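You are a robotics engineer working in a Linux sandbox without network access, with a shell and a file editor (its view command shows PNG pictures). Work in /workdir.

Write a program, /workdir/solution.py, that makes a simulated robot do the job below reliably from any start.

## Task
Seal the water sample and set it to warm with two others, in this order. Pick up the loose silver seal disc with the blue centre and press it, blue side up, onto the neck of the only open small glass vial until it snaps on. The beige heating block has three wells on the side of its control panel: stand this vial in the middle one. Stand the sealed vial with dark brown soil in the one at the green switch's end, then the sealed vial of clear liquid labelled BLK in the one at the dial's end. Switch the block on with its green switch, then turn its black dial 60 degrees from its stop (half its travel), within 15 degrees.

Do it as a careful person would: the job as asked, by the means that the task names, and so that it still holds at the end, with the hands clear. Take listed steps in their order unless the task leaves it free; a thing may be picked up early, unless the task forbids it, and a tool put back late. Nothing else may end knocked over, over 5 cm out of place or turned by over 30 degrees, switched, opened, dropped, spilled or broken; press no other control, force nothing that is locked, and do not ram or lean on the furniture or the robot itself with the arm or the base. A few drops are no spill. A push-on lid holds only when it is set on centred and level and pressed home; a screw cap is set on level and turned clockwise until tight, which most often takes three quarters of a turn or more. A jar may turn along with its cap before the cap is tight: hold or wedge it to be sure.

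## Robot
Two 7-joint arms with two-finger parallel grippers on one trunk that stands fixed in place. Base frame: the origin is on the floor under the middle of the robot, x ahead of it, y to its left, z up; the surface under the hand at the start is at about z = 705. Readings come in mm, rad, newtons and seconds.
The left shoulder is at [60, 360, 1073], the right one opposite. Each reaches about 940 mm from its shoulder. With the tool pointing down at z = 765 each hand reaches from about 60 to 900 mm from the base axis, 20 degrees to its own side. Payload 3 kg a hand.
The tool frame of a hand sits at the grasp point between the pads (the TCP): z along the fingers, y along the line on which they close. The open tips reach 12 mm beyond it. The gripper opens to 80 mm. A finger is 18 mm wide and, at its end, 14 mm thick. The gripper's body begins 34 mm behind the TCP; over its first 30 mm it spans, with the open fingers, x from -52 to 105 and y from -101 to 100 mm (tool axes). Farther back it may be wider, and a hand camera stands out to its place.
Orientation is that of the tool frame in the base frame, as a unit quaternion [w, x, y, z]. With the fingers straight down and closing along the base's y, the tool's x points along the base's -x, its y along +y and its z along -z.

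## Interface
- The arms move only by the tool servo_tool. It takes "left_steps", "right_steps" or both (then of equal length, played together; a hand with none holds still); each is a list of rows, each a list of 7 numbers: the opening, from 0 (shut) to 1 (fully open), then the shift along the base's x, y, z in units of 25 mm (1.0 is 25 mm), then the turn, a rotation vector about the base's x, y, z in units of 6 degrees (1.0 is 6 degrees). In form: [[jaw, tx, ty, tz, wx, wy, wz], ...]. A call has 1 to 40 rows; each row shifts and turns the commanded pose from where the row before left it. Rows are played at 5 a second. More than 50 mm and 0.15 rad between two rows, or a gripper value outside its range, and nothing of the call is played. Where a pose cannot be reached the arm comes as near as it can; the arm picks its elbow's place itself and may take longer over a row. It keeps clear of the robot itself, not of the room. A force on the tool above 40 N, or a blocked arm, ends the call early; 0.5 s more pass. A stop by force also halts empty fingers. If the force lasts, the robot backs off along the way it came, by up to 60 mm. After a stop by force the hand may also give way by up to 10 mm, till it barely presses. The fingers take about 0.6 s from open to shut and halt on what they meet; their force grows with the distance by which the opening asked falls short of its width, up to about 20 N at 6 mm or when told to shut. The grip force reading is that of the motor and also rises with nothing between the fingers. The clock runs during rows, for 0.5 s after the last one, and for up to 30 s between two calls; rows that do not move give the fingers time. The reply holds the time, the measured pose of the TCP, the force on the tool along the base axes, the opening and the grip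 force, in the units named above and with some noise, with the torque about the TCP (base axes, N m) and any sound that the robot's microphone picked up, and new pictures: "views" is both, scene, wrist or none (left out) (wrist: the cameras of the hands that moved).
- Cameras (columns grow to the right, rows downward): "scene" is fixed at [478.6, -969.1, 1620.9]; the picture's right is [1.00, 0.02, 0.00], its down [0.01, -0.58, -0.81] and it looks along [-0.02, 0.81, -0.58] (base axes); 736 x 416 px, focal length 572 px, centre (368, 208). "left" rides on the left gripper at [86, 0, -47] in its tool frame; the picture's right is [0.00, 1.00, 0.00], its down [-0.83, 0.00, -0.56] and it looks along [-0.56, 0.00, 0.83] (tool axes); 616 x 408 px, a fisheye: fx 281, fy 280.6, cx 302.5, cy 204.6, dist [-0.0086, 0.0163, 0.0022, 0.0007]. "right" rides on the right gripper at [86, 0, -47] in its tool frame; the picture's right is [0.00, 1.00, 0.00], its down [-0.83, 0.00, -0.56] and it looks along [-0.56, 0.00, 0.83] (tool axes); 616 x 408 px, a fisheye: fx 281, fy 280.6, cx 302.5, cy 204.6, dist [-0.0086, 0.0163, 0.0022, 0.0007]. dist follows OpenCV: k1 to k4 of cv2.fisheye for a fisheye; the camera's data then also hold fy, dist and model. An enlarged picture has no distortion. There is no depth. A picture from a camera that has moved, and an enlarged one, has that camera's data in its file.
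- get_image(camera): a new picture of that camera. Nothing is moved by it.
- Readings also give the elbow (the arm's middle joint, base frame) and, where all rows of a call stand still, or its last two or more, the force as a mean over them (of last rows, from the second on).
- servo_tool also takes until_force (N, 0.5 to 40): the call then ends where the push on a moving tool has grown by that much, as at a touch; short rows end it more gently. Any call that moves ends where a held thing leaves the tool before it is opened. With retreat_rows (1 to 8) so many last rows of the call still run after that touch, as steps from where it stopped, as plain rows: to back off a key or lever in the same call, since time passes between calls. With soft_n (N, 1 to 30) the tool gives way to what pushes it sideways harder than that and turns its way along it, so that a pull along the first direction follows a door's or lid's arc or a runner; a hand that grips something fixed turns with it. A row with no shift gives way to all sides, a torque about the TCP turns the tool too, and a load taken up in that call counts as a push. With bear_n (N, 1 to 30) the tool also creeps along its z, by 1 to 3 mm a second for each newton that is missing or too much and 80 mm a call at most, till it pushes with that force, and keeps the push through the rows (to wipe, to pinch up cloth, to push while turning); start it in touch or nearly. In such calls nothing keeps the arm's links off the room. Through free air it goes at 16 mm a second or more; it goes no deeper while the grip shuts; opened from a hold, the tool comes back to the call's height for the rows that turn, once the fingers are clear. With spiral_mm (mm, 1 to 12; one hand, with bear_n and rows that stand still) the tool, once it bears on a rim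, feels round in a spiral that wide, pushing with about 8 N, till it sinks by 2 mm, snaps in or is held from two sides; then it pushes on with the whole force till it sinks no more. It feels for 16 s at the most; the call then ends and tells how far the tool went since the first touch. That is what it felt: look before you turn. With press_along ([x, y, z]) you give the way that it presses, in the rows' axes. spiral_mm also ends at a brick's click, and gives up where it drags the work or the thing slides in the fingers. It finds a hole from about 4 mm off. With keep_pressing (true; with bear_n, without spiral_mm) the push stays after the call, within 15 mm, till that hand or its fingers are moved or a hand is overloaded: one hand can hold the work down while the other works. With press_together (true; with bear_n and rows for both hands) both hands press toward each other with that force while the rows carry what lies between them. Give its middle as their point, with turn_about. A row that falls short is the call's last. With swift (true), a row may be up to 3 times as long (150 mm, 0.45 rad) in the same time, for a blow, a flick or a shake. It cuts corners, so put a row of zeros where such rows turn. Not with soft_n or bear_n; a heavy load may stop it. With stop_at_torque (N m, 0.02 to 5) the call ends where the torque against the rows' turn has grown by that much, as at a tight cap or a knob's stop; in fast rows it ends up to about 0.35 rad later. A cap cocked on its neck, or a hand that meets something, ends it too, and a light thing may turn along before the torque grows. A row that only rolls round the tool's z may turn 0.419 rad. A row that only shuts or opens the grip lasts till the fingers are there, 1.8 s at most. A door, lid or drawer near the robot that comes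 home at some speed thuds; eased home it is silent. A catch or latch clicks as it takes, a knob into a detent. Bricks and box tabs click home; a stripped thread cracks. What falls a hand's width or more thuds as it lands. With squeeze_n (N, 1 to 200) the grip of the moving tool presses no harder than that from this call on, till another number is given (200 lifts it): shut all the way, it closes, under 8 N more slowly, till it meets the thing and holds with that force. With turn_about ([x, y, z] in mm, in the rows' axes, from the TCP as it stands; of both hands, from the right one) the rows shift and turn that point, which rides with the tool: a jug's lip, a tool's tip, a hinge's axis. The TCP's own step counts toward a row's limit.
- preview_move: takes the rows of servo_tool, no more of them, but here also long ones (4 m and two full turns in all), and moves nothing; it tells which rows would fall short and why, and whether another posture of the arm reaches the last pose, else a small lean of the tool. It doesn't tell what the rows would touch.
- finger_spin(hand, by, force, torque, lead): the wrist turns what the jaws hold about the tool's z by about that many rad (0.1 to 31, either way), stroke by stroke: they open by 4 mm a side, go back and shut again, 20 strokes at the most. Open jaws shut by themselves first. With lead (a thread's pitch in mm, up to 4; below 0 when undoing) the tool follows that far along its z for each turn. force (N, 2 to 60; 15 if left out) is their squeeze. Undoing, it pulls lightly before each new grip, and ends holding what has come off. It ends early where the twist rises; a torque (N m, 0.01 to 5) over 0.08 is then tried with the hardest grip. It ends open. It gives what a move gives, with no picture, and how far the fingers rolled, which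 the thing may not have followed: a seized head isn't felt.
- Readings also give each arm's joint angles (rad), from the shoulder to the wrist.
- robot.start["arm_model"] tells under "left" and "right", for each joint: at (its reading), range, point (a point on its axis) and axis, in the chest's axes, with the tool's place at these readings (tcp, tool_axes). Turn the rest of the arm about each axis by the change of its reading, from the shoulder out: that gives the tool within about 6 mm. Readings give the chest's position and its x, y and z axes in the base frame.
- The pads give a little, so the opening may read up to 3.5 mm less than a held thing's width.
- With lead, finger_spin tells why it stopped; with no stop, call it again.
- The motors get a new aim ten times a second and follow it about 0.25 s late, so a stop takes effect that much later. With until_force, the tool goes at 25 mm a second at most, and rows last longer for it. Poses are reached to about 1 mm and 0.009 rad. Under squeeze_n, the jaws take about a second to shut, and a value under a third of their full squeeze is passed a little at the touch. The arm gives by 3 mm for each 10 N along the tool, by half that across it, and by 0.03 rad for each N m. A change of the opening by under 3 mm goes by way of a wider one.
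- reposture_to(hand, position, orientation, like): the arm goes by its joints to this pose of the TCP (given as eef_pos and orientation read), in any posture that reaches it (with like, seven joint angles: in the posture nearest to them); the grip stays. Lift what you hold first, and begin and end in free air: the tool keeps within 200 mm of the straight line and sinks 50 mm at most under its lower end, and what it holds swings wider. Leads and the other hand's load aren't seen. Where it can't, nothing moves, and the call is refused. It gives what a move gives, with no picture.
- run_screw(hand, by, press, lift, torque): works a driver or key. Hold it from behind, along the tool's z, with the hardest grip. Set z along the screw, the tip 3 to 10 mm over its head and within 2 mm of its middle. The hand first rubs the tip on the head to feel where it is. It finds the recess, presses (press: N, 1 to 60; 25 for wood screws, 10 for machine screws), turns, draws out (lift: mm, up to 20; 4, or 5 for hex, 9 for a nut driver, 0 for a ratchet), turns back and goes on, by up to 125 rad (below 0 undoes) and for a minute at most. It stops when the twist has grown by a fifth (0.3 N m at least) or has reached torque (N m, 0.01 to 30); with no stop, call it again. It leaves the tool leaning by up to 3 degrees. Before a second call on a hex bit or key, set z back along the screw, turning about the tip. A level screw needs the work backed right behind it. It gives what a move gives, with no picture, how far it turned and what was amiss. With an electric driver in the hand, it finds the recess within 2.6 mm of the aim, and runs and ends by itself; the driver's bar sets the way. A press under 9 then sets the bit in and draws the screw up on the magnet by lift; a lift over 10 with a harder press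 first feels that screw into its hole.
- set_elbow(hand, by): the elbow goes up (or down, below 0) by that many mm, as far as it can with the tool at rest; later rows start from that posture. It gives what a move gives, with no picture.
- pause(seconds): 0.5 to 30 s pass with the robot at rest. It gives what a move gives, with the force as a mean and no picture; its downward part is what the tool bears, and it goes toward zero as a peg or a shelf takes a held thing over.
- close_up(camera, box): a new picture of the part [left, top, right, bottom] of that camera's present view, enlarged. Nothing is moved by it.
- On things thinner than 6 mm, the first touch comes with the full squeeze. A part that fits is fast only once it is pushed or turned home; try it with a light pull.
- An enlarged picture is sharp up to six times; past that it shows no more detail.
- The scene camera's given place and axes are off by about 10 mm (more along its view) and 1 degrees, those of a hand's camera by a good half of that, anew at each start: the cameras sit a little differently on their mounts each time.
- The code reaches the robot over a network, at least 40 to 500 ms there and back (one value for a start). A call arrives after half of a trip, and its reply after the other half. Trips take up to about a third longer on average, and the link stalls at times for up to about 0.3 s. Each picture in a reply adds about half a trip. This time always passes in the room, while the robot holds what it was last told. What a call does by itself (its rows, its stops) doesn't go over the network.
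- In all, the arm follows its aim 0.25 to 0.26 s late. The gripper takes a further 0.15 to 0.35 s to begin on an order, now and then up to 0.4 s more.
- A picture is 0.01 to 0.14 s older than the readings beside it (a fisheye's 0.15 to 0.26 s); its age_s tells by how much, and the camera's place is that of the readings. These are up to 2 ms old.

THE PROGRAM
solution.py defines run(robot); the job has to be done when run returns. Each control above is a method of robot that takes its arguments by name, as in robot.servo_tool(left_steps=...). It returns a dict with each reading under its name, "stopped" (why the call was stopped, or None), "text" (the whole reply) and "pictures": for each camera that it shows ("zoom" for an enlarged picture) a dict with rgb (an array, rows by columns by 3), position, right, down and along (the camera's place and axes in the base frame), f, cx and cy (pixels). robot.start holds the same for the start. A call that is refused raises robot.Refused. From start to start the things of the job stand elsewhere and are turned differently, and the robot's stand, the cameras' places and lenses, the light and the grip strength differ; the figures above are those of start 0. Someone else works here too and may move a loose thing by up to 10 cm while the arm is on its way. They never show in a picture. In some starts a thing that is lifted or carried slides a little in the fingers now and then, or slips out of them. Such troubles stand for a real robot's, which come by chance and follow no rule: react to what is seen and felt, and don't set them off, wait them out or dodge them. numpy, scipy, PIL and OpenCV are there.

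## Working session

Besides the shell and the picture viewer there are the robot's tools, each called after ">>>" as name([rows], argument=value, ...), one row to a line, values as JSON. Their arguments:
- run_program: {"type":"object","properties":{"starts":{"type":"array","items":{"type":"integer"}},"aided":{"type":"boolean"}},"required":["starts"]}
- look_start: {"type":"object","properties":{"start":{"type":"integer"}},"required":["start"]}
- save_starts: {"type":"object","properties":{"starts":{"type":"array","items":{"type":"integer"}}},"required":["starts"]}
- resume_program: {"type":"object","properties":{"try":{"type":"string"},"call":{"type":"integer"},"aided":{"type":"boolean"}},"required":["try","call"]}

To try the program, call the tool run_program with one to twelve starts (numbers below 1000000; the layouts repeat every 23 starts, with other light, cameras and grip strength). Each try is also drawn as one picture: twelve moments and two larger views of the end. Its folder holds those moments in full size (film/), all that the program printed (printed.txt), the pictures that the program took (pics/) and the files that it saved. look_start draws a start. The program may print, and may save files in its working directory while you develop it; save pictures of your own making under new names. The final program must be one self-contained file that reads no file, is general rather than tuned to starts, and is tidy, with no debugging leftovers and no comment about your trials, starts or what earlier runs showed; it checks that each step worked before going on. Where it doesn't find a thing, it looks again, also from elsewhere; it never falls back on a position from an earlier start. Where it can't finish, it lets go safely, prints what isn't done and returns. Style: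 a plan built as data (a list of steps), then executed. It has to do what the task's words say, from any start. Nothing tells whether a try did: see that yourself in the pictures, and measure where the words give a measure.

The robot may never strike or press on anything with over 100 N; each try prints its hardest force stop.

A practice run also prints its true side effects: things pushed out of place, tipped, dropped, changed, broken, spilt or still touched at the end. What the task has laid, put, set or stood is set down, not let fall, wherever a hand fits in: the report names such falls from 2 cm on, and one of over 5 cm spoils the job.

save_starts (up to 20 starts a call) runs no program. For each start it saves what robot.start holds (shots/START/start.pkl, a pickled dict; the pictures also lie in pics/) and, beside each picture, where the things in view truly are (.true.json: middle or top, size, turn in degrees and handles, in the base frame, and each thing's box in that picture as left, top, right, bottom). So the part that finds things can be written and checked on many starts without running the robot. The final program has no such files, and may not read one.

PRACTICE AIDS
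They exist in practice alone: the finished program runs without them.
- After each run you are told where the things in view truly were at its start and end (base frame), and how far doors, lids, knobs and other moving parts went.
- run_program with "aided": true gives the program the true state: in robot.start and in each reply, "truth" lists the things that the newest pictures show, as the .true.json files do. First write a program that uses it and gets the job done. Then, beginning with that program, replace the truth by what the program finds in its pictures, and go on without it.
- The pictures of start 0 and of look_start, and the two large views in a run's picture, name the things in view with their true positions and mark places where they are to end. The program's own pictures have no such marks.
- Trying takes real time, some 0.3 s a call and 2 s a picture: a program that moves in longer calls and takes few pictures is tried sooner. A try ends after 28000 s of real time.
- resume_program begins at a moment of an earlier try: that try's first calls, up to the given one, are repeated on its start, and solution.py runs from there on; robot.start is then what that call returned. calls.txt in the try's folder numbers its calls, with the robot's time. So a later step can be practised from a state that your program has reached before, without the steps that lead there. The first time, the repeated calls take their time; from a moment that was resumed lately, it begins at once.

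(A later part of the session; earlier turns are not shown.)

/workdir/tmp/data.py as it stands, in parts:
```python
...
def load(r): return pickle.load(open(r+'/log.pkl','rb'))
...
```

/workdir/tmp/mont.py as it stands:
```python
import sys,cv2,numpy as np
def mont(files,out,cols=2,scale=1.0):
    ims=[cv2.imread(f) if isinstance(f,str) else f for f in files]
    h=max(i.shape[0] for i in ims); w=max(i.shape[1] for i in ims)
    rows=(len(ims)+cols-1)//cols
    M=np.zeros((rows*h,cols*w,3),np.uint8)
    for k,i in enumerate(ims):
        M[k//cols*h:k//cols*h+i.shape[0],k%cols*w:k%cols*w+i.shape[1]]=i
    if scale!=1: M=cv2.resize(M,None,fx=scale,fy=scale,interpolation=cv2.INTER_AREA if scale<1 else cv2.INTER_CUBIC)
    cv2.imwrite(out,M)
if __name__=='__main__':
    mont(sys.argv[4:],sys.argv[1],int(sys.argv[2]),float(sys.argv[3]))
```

```bash
cd /workdir && cat > tmp/show.py <<'E'
import sys,pickle,numpy as np,cv2
sys.path.insert(0,'/workdir/tmp')
from mont import mont
L={e['n']:e for e in pickle.load(open(sys.argv[1]+'/log.pkl','rb'))}
ims=[]
for n in sys.argv[4:]:
    im=np.ascontiguousarray(np.asarray(L[int(n)]['pic']['rgb'])[...,::-1]);cv2.putText(im,n,(5,25),0,0.9,(0,0,255),2);ims.append(im)
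mont(ims,'/workdir/tmp/a.png',int(sys.argv[2]),float(sys.argv[3]))
E
grep -v "get_image\|travel<views_from" runs/013_start4/trace.txt | cut -c1-190 | head -105
```

```text
1 travel<park_other_arm t4 [ 494.7  244.8 1116.7] F [ 1.1  0.2 -0.2] w 79.8 el 354 
    = calibrate (0.07, array([-4.1, -3.7, -1.4]), array([ 0.4,  0.1, -0.2]))
    = recognise (705.2, {'water': [476.0, -118.0, 705.0], 'disc': [420.0, -220.0, 707.0], 'soil': [480.0, 49.0, 781.0], 'blank': [430.0, 167.0, 781.0]}, [(76.2, 0.0, 0.11), (80.2, 0.52, -0.0
16 raise_elbow<find_block t32 [690.7  99.8 974.7] F [ 0.1  0.6 -0.3] w 79.8 el 306 
17 travel<find_block t34 [833.9  60.9 912.4] F [-0.9  0.4  0.4] w 79.8 el 283 
18 close_up zoom<find_block
    = refine_wells ([880.58, 58.58, 827.22], 0.03)
    = recognise (705.2, {'water': [475.0, -120.0, 705.0], 'disc': [420.0, -220.0, 707.0]}, [(1.5, 0.0, -0.06)])
    = best_yaw 20
25 travel<take_disc<seal t47 [ 419.6 -219.7  843.9] F [-1.1 -0.5 -0.3] w 37.7 el 181 
26 close_up zoom<dot<confirm
    = dot_pose ([419.8, -221.31, 705.98], [-0.4, 0.2])
27 travel<take_disc<seal t49 [ 419.2 -221.5  806.2] F [ 0.8  0.1 -0.2] w 37.7 el 172 
28 shift<feel<take_disc t53 [ 419.8 -221.6  729.4] F [-1.   0.6  0.3] w 37.7 el 152 
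29 close_up zoom<dot<confirm
    = dot_pose ([419.78, -221.17, 706.53], [-0.6, -0.1])
30 shift<settle<take_disc t54 [ 419.8 -221.7  724.1] F [0.1 0.2 1.2] w 37.7 el 151 
31 shift<settle<take_disc t55 [ 420.3 -220.9  723.7] F [-0.2  0.   0. ] w 37.7 el 149 
32 shift<settle<take_disc t56 [ 420.3 -220.9  723.6] F [0.4 0.5 0.2] w 37.7 el 149 
33 shift<settle<take_disc t57 [ 419.2 -221.5  723.6] F [ 0.9 -0.1  0.8] w 37.7 el 150 
34 shift<settle<take_disc t58 [ 419.3 -221.4  723.7] F [ 0.5 -0.4  1.1] w 37.7 el 150 
35 shift<settle<take_disc t59 [ 420.1 -220.9  722.7] F [0.4 0.2 0.6] w 37.7 el 150 
36 shift<settle<take_disc t60 [ 420.3 -220.8  723.6] F [-0.5 -0.2 -0.6] w 37.7 el 150 
37 shift<settle<take_disc t60 [ 418.9 -221.2  723.5] F [-1.   0.6  0.4] w 37.7 el 150 
38 shift<feel<take_disc t62 [ 419.3 -221.6  717.2] F [ 0.1 -0.3  0.5] w 37.7 el 151 stopped in row 7 (left hand): the force on the tool changed by as much as was asked; the commanded pose no
39 close_up zoom<dot<confirm
    = dot_pose ([419.6, -221.37, 705.89], [-0.4, -0.1])
40 grip<shut_on<take_disc t65 [ 419.5 -221.6  717.3] F [-0.3  0.5  0.2] w 19.2 el 151 
41 travel<rise<take_disc t67 [ 419.8 -221.6  844.8] F [-0.1 -0.4  1.6] w 19.2 el 177 
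42 close_up zoom<dot<gauge
    = dot_pose ([419.84, -222.54, 832.7], [0.4, -0.2])
    = gauge ([-0.26, 0.95, 12.1], [0.7, 0.1, -57.3])
43 travel<locate_rim<seal t70 [466.  -64.9 834.9] F [ 0.1 -0.1  0.3] w 19.2 el 263 
44 close_up zoom<locate_rim<seal
    = refine_rim [481.21, -119.84, 781.14]
45 travel<locate_rim<seal t72 [ 480.9 -120.3  819.5] F [ 0.2 -0.5  0.1] w 19.2 el 229 
46 close_up zoom<locate_rim<seal
    = refine_rim [481.51, -120.4, 780.87]
    = refine_rim [480.74, -120.68, 780.19]
47 close_up zoom<dot<gauge
    = dot_pose None
48 close_up zoom<dot<gauge
    = dot_pose None
!!! seal the water vial: the disc is not to be seen in the fingers
49 travel<rise<views_from t74 [ 480.5 -120.1  845.2] F [ 0.4  0.4 -0.1] w 19.2 el 234 
    = recognise (705.2, {'water': [479.0, -120.0, 705.0], 'soil': [480.0, 49.0, 781.0], 'blank': [430.0, 167.0, 781.0]}, [(75.5, 0.15, 0.09), (75.6, 0.15, -0.04)])
56 travel<locate_rim<seal t84 [459.5 -67.5 834.8] F [-0.3  0.9 -0.1] w 19.2 el 259 
57 close_up zoom<locate_rim<seal
    = refine_rim [481.2, -119.56, 781.47]
58 travel<locate_rim<seal t86 [ 480.4 -119.7  819.4] F [-1.  -0.2 -0.8] w 19.2 el 227 
59 close_up zoom<locate_rim<seal
    = refine_rim [481.88, -120.55, 781.03]
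    = refine_rim None
!!! seal the water vial: the open vial is not where it was
60 travel<rise<views_from t88 [ 481.6 -119.   845.1] F [ 0.1  0.5 -0.1] w 19.2 el 236 
    = recognise (705.2, {'water': [477.0, -122.0, 705.0], 'soil': [480.0, 50.0, 779.0], 'blank': [430.0, 169.0, 779.0]}, [(74.1, 0.1, 0.09), (73.4, 0.1, -0.04)])
67 travel<locate_rim<seal t98 [491.5 -68.4 835.6] F [-0.2 -0.1 -0.6] w 19.2 el 275 
68 close_up zoom<locate_rim<seal
    = refine_rim [481.29, -120.3, 780.59]
69 travel<locate_rim<seal t100 [ 481.  -119.6  817.7] F [-0.6  0.7 -0.4] w 19.2 el 244 
70 close_up zoom<locate_rim<seal
    = refine_rim [481.51, -120.88, 780.92]
    = refine_rim [480.54, -120.71, 779.9]
71 close_up zoom<dot<gauge
    = dot_pose None
72 close_up zoom<dot<gauge
    = dot_pose None
!!! seal the water vial: the disc is not to be seen in the fingers
73 travel<rise<views_from t102 [ 481.  -119.2  845.9] F [ 0.3  0.7 -0.6] w 19.2 el 250 
    = recognise (705.2, {'water': [479.0, -120.0, 705.0], 'soil': [480.0, 49.0, 781.0], 'blank': [430.0, 166.0, 782.0]}, [(75.8, 0.15, 0.09), (76.5, 0.19, -0.04)])
80 travel<locate_rim<seal t113 [434.5 -88.  836.3] F [ 0.  -0.5 -0.3] w 19.2 el 247 
81 close_up zoom<locate_rim<seal
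    = refine_rim [480.67, -119.66, 780.44]
82 travel<locate_rim<seal t115 [ 479.3 -119.2  818. ] F [ 0.  -0.4  1.7] w 19.2 el 225 
83 close_up zoom<locate_rim<seal
    = refine_rim [481.22, -120.02, 780.73]
    = refine_rim [480.78, -120.75, 779.63]
84 close_up zoom<dot<gauge
    = dot_pose None
85 close_up zoom<dot<gauge
    = dot_pose None
!!! seal the water vial: the disc is not to be seen in the fingers
86 travel<rise<views_from t117 [ 479.4 -120.   844.9] F [-0.4  0.2 -0.6] w 19.2 el 231 
    = recognise (705.2, {'water': [479.0, -120.0, 705.0], 'soil': [480.0, 49.0, 781.0], 'blank': [430.0, 167.0, 781.0]}, [(75.4, 0.17, 0.09), (76.1, 0.17, -0.04)])
93 travel<locate_rim<seal t127 [459.7 -67.1 833.9] F [ 0.1  0.6 -0.2] w 19.2 el 274 
94 close_up zoom<locate_rim<seal
    = refine_rim [481.09, -119.68, 780.91]
95 travel<locate_rim<seal t129 [ 480.6 -119.   819. ] F [0.3 0.3 0.3] w 19.2 el 243 
96 close_up zoom<locate_rim<seal
    = refine_rim [481.59, -120.18, 780.96]
    = refine_rim [480.64, -120.66, 780.01]
97 close_up zoom<dot<gauge
    = dot_pose ([480.26, -120.39, 806.75], [0.0, -0.3])
    = gauge ([-0.99, 1.03, 12.25], [0.3, 0.3, -57.3])
98 shift<settle<seal t131 [ 481.2 -119.4  799.1] F [-0.1 -0.6 -0.2] w 19.2 el 237 
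99 shift<feel<press_home t134 [ 480.8 -120.2  794.1] F [-0.8  0.7  1.8] w 19.2 el 234 stopped in row 9 (left hand): the force on the tool changed by as much as was asked; the commanded pose 
100 shift<press_home<seal t135 [ 482.1 -119.8  793.9] F [ 0.6 -0.2  0.8] w 19.2 el 234 
101 shift<press_home<seal t136 [ 482.  -120.1  793.7] F [-0.7 -0.4  3.9] w 19.2 el 234 
102 shift<press_home<seal t136 [ 482.  -120.1  793.7] F [-0.8  0.7  4.7] w 19.2 el 234 
103 shift<press_home<seal t137 [ 481.7 -120.8  792.7] F [-0.2  0.1  4.9] w 19.2 el 230  heard: snap
104 grip<seal t140 [ 481.6 -120.6  792.7] F [0.  0.  0.1] w 38.6 el 230 
105 travel<seal t142 [ 480.5 -120.1  823.1] F [0.7 0.4 0.2] w 38.6 el 240 
106 close_up zoom<dot<seal
    = dot_pose ([481.52, -121.34, 781.01], [-0.5, -0.1])
107 travel<rise<views_from t143 [ 480.5 -120.   845.3] F [0.3 0.  0.6] w 38.6 el 245 
```

```bash
cd /workdir && python3 tmp/show.py runs/013_start4 4 0.6 42 47 48 97 44 46 59 106; grep -v "get_image\|travel<views_from\|close_up" runs/013_start4/trace.txt | sed 's/stopped in row.*changed by.*no.*\(heard\|$\)/TOUCH /' | cut -c1-120 | tail -n +81 | grep -v "settle<take_vial\|recognise" | head -120
```

```text
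    = dot_pose ([481.52, -121.34, 781.01], [-0.5, -0.1])
107 travel<rise<views_from t143 [ 480.5 -120.   845.3] F [0.3 0.  0.6] w 38.6 el 245 
    = best_yaw 10
114 travel<take_vial<stand_vial t153 [ 481.4 -120.1  864.8] F [-0.4  0.5  0. ] w 44.5 el 205 
    = dot_pose ([481.41, -121.29, 781.24], [-0.2, 0.3])
116 travel<take_vial<stand_vial t155 [ 481.5 -122.2  817. ] F [-0.8 -0.1 -0.5] w 44.5 el 194 
    = dot_pose ([481.57, -120.83, 781.01], [-0.5, 0.2])
118 shift<feel<take_vial t158 [ 481.9 -121.   766.1] F [-0.2 -0.1  0.2] w 44.5 el 177 
    = dot_pose ([481.7, -121.23, 780.91], [-0.8, 0.1])
120 grip<shut_on<take_vial t161 [ 481.8 -121.   766.3] F [ 0.8  0.4 -0.2] w 21.6 el 177 
121 travel<rise<take_vial t163 [ 481.1 -121.5  886.7] F [0.  0.  0.2] w 21.6 el 213 
    = dot_pose ([481.27, -122.84, 901.59], [-1.0, -0.8])
    = gauge ([9.52, 1.36, -11.45], [36.6, 0.9, -44.1])
123 travel<stand_vial t167 [770.9  60.3 909.8] F [ 0.9 -0.2 -0.2] w 21.6 el 283 
124 raise_elbow<stand_vial t169 [770.9  60.2 909.7] F [ 0.7  0.1 -0.5] w 21.6 el 244 
    = dot_pose ([770.8, 58.6, 924.58], [-0.6, -0.4])
    = gauge ([9.21, 1.59, -11.68], [37.1, 0.8, -43.7])
126 travel<stand_vial t172 [881.7  58.9 908.3] F [-0.1  0.6 -0.2] w 21.6 el 271 
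    = refine_wells ([880.85, 58.8, 827.51], 0.03)
    = dot_pose ([881.56, 57.45, 923.46], [-1.3, -0.7])
    = gauge ([9.67, 1.38, -11.69], [36.5, 0.7, -44.1])
129 shift<settle<lower_into t174 [879.7  59.2 892.2] F [-0.4  0.2  0. ] w 21.6 el 268 
130 shift<settle<lower_into t175 [879.8  59.4 892.1] F [ 0.2 -0.2 -0.7] w 21.6 el 269 
131 shift<settle<lower_into t176 [881.   59.9 892.3] F [-0.5  0.5  0.1] w 21.6 el 270 
132 shift<settle<lower_into t177 [880.3  60.8 891.9] F [-0.2 -0.3 -0.5] w 21.6 el 271 
133 shift<settle<lower_into t178 [879.2  60.1 891.6] F [ 0.1 -1.   0.1] w 21.6 el 268 
134 shift<settle<lower_into t178 [880.8  60.1 891.4] F [ 0.8 -0.4 -0.2] w 21.6 el 264 
135 shift<settle<lower_into t179 [880.7  60.  891.5] F [-0.9  0.4  1.4] w 21.6 el 264 
136 shift<settle<lower_into t180 [880.7  60.1 892.5] F [-0.1 -0.3 -0.3] w 21.6 el 264 
137 shift<feel<lower_into t184 [880.2  60.  852.2] F [-0.1  0.1  0.9] w 21.6 el 262 TOUCH 
138 grip<stand_vial t186 [880.2  60.  852.2] F [ 0.  -0.8 -0.7] w 28.6 el 262 
139 shift<stand_vial t188 [860.5  60.3 882.3] F [-0.8  0.4 -0.2] w 28.6 el 266 
140 shift<stand_vial t190 [860.5  59.7 907.6] F [ 0.3 -0.6  0.1] w 28.6 el 270 
    = dot_pose ([880.44, 59.69, 866.95], [0.2, 0.4])
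142 travel<stand_vial t192 [770.8  58.  910. ] F [-1.3  0.  -1.5] w 28.6 el 243 
    = best_yaw 50
149 travel<take_vial<stand_vial t203 [480.8  49.2 866.2] F [ 0.1 -0.2 -0.2] w 44.6 el 234 
    = dot_pose ([480.52, 48.76, 781.47], [0.1, 0.1])
151 travel<take_vial<stand_vial t206 [480.9  48.8 817. ] F [-0.2  0.5  0.3] w 44.6 el 210 
    = dot_pose ([480.48, 48.74, 781.22], [0.0, 0.2])
153 shift<feel<take_vial t209 [480.4  49.  767.2] F [-0.2 -0.7  0.3] w 44.6 el 190 
    = dot_pose ([480.39, 48.85, 781.05], [-0.4, -0.4])
155 grip<shut_on<take_vial t211 [480.3  49.  767.1] F [0.2 0.1 0.1] w 21.3 el 191 
156 travel<rise<take_vial t214 [479.6  48.5 887.1] F [ 0.3 -0.5  0.5] w 21.2 el 238 
    = dot_pose ([480.76, 47.45, 901.18], [-0.6, -1.0])
    = gauge ([9.07, 1.58, -10.77], [36.6, 0.4, -44.1])
158 travel<stand_vial t217 [771.5 102.1 909.4] F [-0.1 -0.1 -0.3] w 21.2 el 270 
159 raise_elbow<stand_vial t218 [771.4 101.9 909.7] F [0.2 0.1 0.3] w 21.2 el 271 
    = dot_pose ([771.96, 100.81, 923.17], [-0.3, -0.4])
    = gauge ([8.81, 1.2, -10.19], [36.7, 0.3, -44.0])
161 travel<stand_vial t222 [880.6 101.1 909. ] F [ 0.4  0.  -0.2] w 21.2 el 318 
    = refine_wells ([880.89, 58.95, 827.23], 0.03)
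    = dot_pose ([881.38, 100.01, 923.18], [-1.1, 0.0])
    = gauge ([9.78, 0.97, -10.32], [36.1, 0.4, -44.5])
164 shift<settle<lower_into t224 [879.1 102.1 892.6] F [ 0.1  0.2 -0.5] w 21.2 el 316 
165 shift<settle<lower_into t225 [879.1 102.1 892.7] F [ 0.   0.  -0.2] w 21.2 el 316 
166 shift<settle<lower_into t226 [879.6 102.4 892.4] F [ 0.8  0.4 -0.5] w 21.2 el 316 
167 shift<feel<lower_into t230 [879.7 102.8 853. ] F [ 0.4 -0.7  1.2] w 21.2 el 314 TOUCH 
168 grip<stand_vial t232 [879.7 102.9 853. ] F [-0.3 -0.5 -0.5] w 28.4 el 314 
169 shift<stand_vial t234 [861.1 106.4 883.7] F [0.2 1.4 0.5] w 28.4 el 320 
170 shift<stand_vial t235 [860.3 106.4 908. ] F [-1.   0.7  0.3] w 28.4 el 322 
    = dot_pose ([879.67, 101.92, 866.99], [0.1, 0.2])
172 travel<stand_vial t238 [770.6 100.9 910.4] F [-0.5 -0.3 -0.9] w 28.4 el 270 
    = best_yaw 160
179 travel<take_vial<stand_vial t254 [429.4 167.7 865.3] F [ 0.2 -0.3  0.1] w 44.3 el 288 
    = dot_pose ([430.81, 168.03, 781.41], [0.0, -0.2])
181 travel<take_vial<stand_vial t256 [430.7 167.6 817.6] F [ 0.5 -0.5  0.2] w 44.3 el 274 
    = dot_pose ([430.72, 167.9, 781.36], [0.1, -0.5])
183 shift<feel<take_vial t260 [431.1 167.7 767. ] F [ 0.6 -0.5 -0.3] w 44.3 el 266 
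    = dot_pose ([430.45, 167.88, 781.34], [0.4, -0.3])
185 grip<shut_on<take_vial t262 [430.9 167.8 766.9] F [0.2 0.2 0.7] w 21.3 el 266 
186 travel<rise<take_vial t265 [431.  167.3 887. ] F [-0.6  0.  -0.5] w 21.3 el 293 
    = dot_pose ([430.75, 167.62, 901.57], [0.6, -0.2])
    = gauge ([9.61, 0.23, -10.96], [36.6, 0.1, -44.1])
188 travel<stand_vial t272 [770.8  17.2 910.5] F [-0.5 -0.1  0.3] w 21.3 el 251 
189 raise_elbow<stand_vial t273 [770.6  17.2 910.2] F [ 0.9 -0.7 -0.5] w 21.3 el 251 
    = dot_pose ([771.47, 15.9, 923.89], [-0.4, -0.1])
    = gauge ([9.21, 1.45, -10.15], [37.0, 0.0, -43.7])
191 travel<stand_vial t276 [879.6  17.5 909.1] F [-0.3  0.7 -0.6] w 21.3 el 238 
    = refine_wells ([881.12, 58.64, 827.23], 0.03)
    = dot_pose ([880.76, 16.62, 922.81], [-0.3, 0.1])
    = gauge ([9.52, 1.11, -9.91], [36.9, -0.1, -43.8])
194 shift<settle<lower_into t278 [880.9  17.8 894.3] F [-1.3  0.2 -1. ] w 21.3 el 234 
195 shift<settle<lower_into t279 [880.6  17.9 893.2] F [ 0.9  0.5 -0.4] w 21.3 el 234 
196 shift<settle<lower_into t280 [880.6  18.  893.2] F [-0.2 -0.2 -0.1] w 21.3 el 234 
197 shift<settle<lower_into t281 [879.6  17.4 892.9] F [-0.1  0.  -0.3] w 21.3 el 235 
198 shift<settle<lower_into t282 [879.6  17.6 892.7] F [ 0.   0.7 -0.1] w 21.3 el 236 
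199 shift<settle<lower_into t282 [880.9  17.  893.1] F [ 0.1  0.3 -0.8] w 21.3 el 232 
200 shift<settle<lower_into t283 [881.   17.2 893.3] F [ 0.3 -0.3  0.3] w 21.3 el 232 
201 shift<settle<lower_into t284 [879.8  17.7 893.3] F [-0.6 -0.4 -0.4] w 21.3 el 238 
202 shift<feel<lower_into t288 [880.5  18.1 853.1] F [ 0.7  0.  -0.5] w 21.2 el 235 TOUCH 
203 grip<stand_vial t290 [880.5  18.2 853. ] F [ 0.8 -0.2 -0.1] w 28.0 el 235 
204 shift<stand_vial t292 [861.2  13.8 883.6] F [ 1.  -0.9 -0.8] w 28.0 el 240 
205 shift<stand_vial t294 [861.   13.7 908.1] F [-0.9 -0.4  0.6] w 28.0 el 241 
    = dot_pose ([881.54, 17.07, 866.94], [0.4, 0.4])
207 travel<stand_vial t296 [770.8  17.7 909.9] F [-0.3 -0.9  0.5] w 28.0 el 250 
208 travel<face_panel<switch_on t299 [747.6 129.5 812.6] F [-1.1 -0.3  0.4] w 0.0 el 298 
211 shift<settle<switch_on t301 [772.4 130.4 766. ] F [ 0.  -0.1 -0.3] w 0.0 el 296 
212 shift<feel<switch_on t305 [782.  130.5 758. ] F [-0.5  0.4 -1.3] w 0.0 el 300 TOUCH 
213 shift<switch_on t306 [769.6 129.7 766.8] F [0.2 0.1 0.2] w 0.0 el 294 
214 travel<face_panel<switch_on t309 [747.8 130.7 813.7] F [-0.6  0.5  0.5] w 0.0 el 298 
216 travel<face_panel<read_dial t313 [753.7  -1.3 811.8] F [ 0.4 -0.3  0.5] w 38.0 el 248 
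    = pointer_angle -59.9
218 shift<set_dial t314 [753.9  -0.2 811.6] F [ 1.  -0.2  0.4] w 38.0 el 249 
219 shift<settle<set_dial t316 [765.9  -2.7 774.6] F [0.2 0.2 0.3] w 38.0 el 246 
220 shift<settle<set_dial t317 [765.4  -1.7 773.5] F [0.4 0.6 0.1] w 38.0 el 246 
221 shift<feel<set_dial t319 [783.9  -0.6 758.4] F [ 0.4  0.7 -0.2] w 38.0 el 248 
222 grip<set_dial t321 [782.9   0.2 758.8] F [-3.1  3.5  2.3] w 17.2 el 248 
223 shift<set_dial t324 [783.    0.1 758.8] F [-3.8  3.4  3. ] w 17.2 el 239 
224 grip<set_dial t326 [783.    0.2 758.8] F [-0.9  0.4  0.4] w 38.4 el 239 
225 shift<set_dial t328 [784.   -1.2 758. ] F [0.  0.5 0.2] w 38.4 el 247 
226 grip<set_dial t330 [784.   -0.2 757.8] F [-1.2  3.  -0.9] w 21.3 el 247 
227 shift<set_dial t332 [784.3  -0.1 758.3] F [1.7 2.  0.2] w 21.3 el 237  heard: click
228 grip<set_dial t334 [783.9  -1.5 758.4] F [-0.8 -0.4  0.2] w 38.3 el 237 
229 shift<set_dial t336 [764.1  -1.5 774.5] F [-0.3  0.2 -1.1] w 38.3 el 240 
230 shift<set_dial t337 [764.4  -1.5 774.3] F [-0.9  0.5 -0.2] w 38.3 el 242 
231 travel<face_panel<read_dial t340 [753.   -1.1 812.6] F [0.  0.5 0.2] w 38.3 el 245 
    = pointer_angle -0.1
233 travel<rise<withdraw t342 [753.2  -1.2 845.8] F [ 0.4  0.4 -0.2] w 38.3 el 256 
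234 travel<withdraw t346 [480.2 119.8 984.9] F [ 0.7 -0.7 -0.1] w 38.3 el 323 
```

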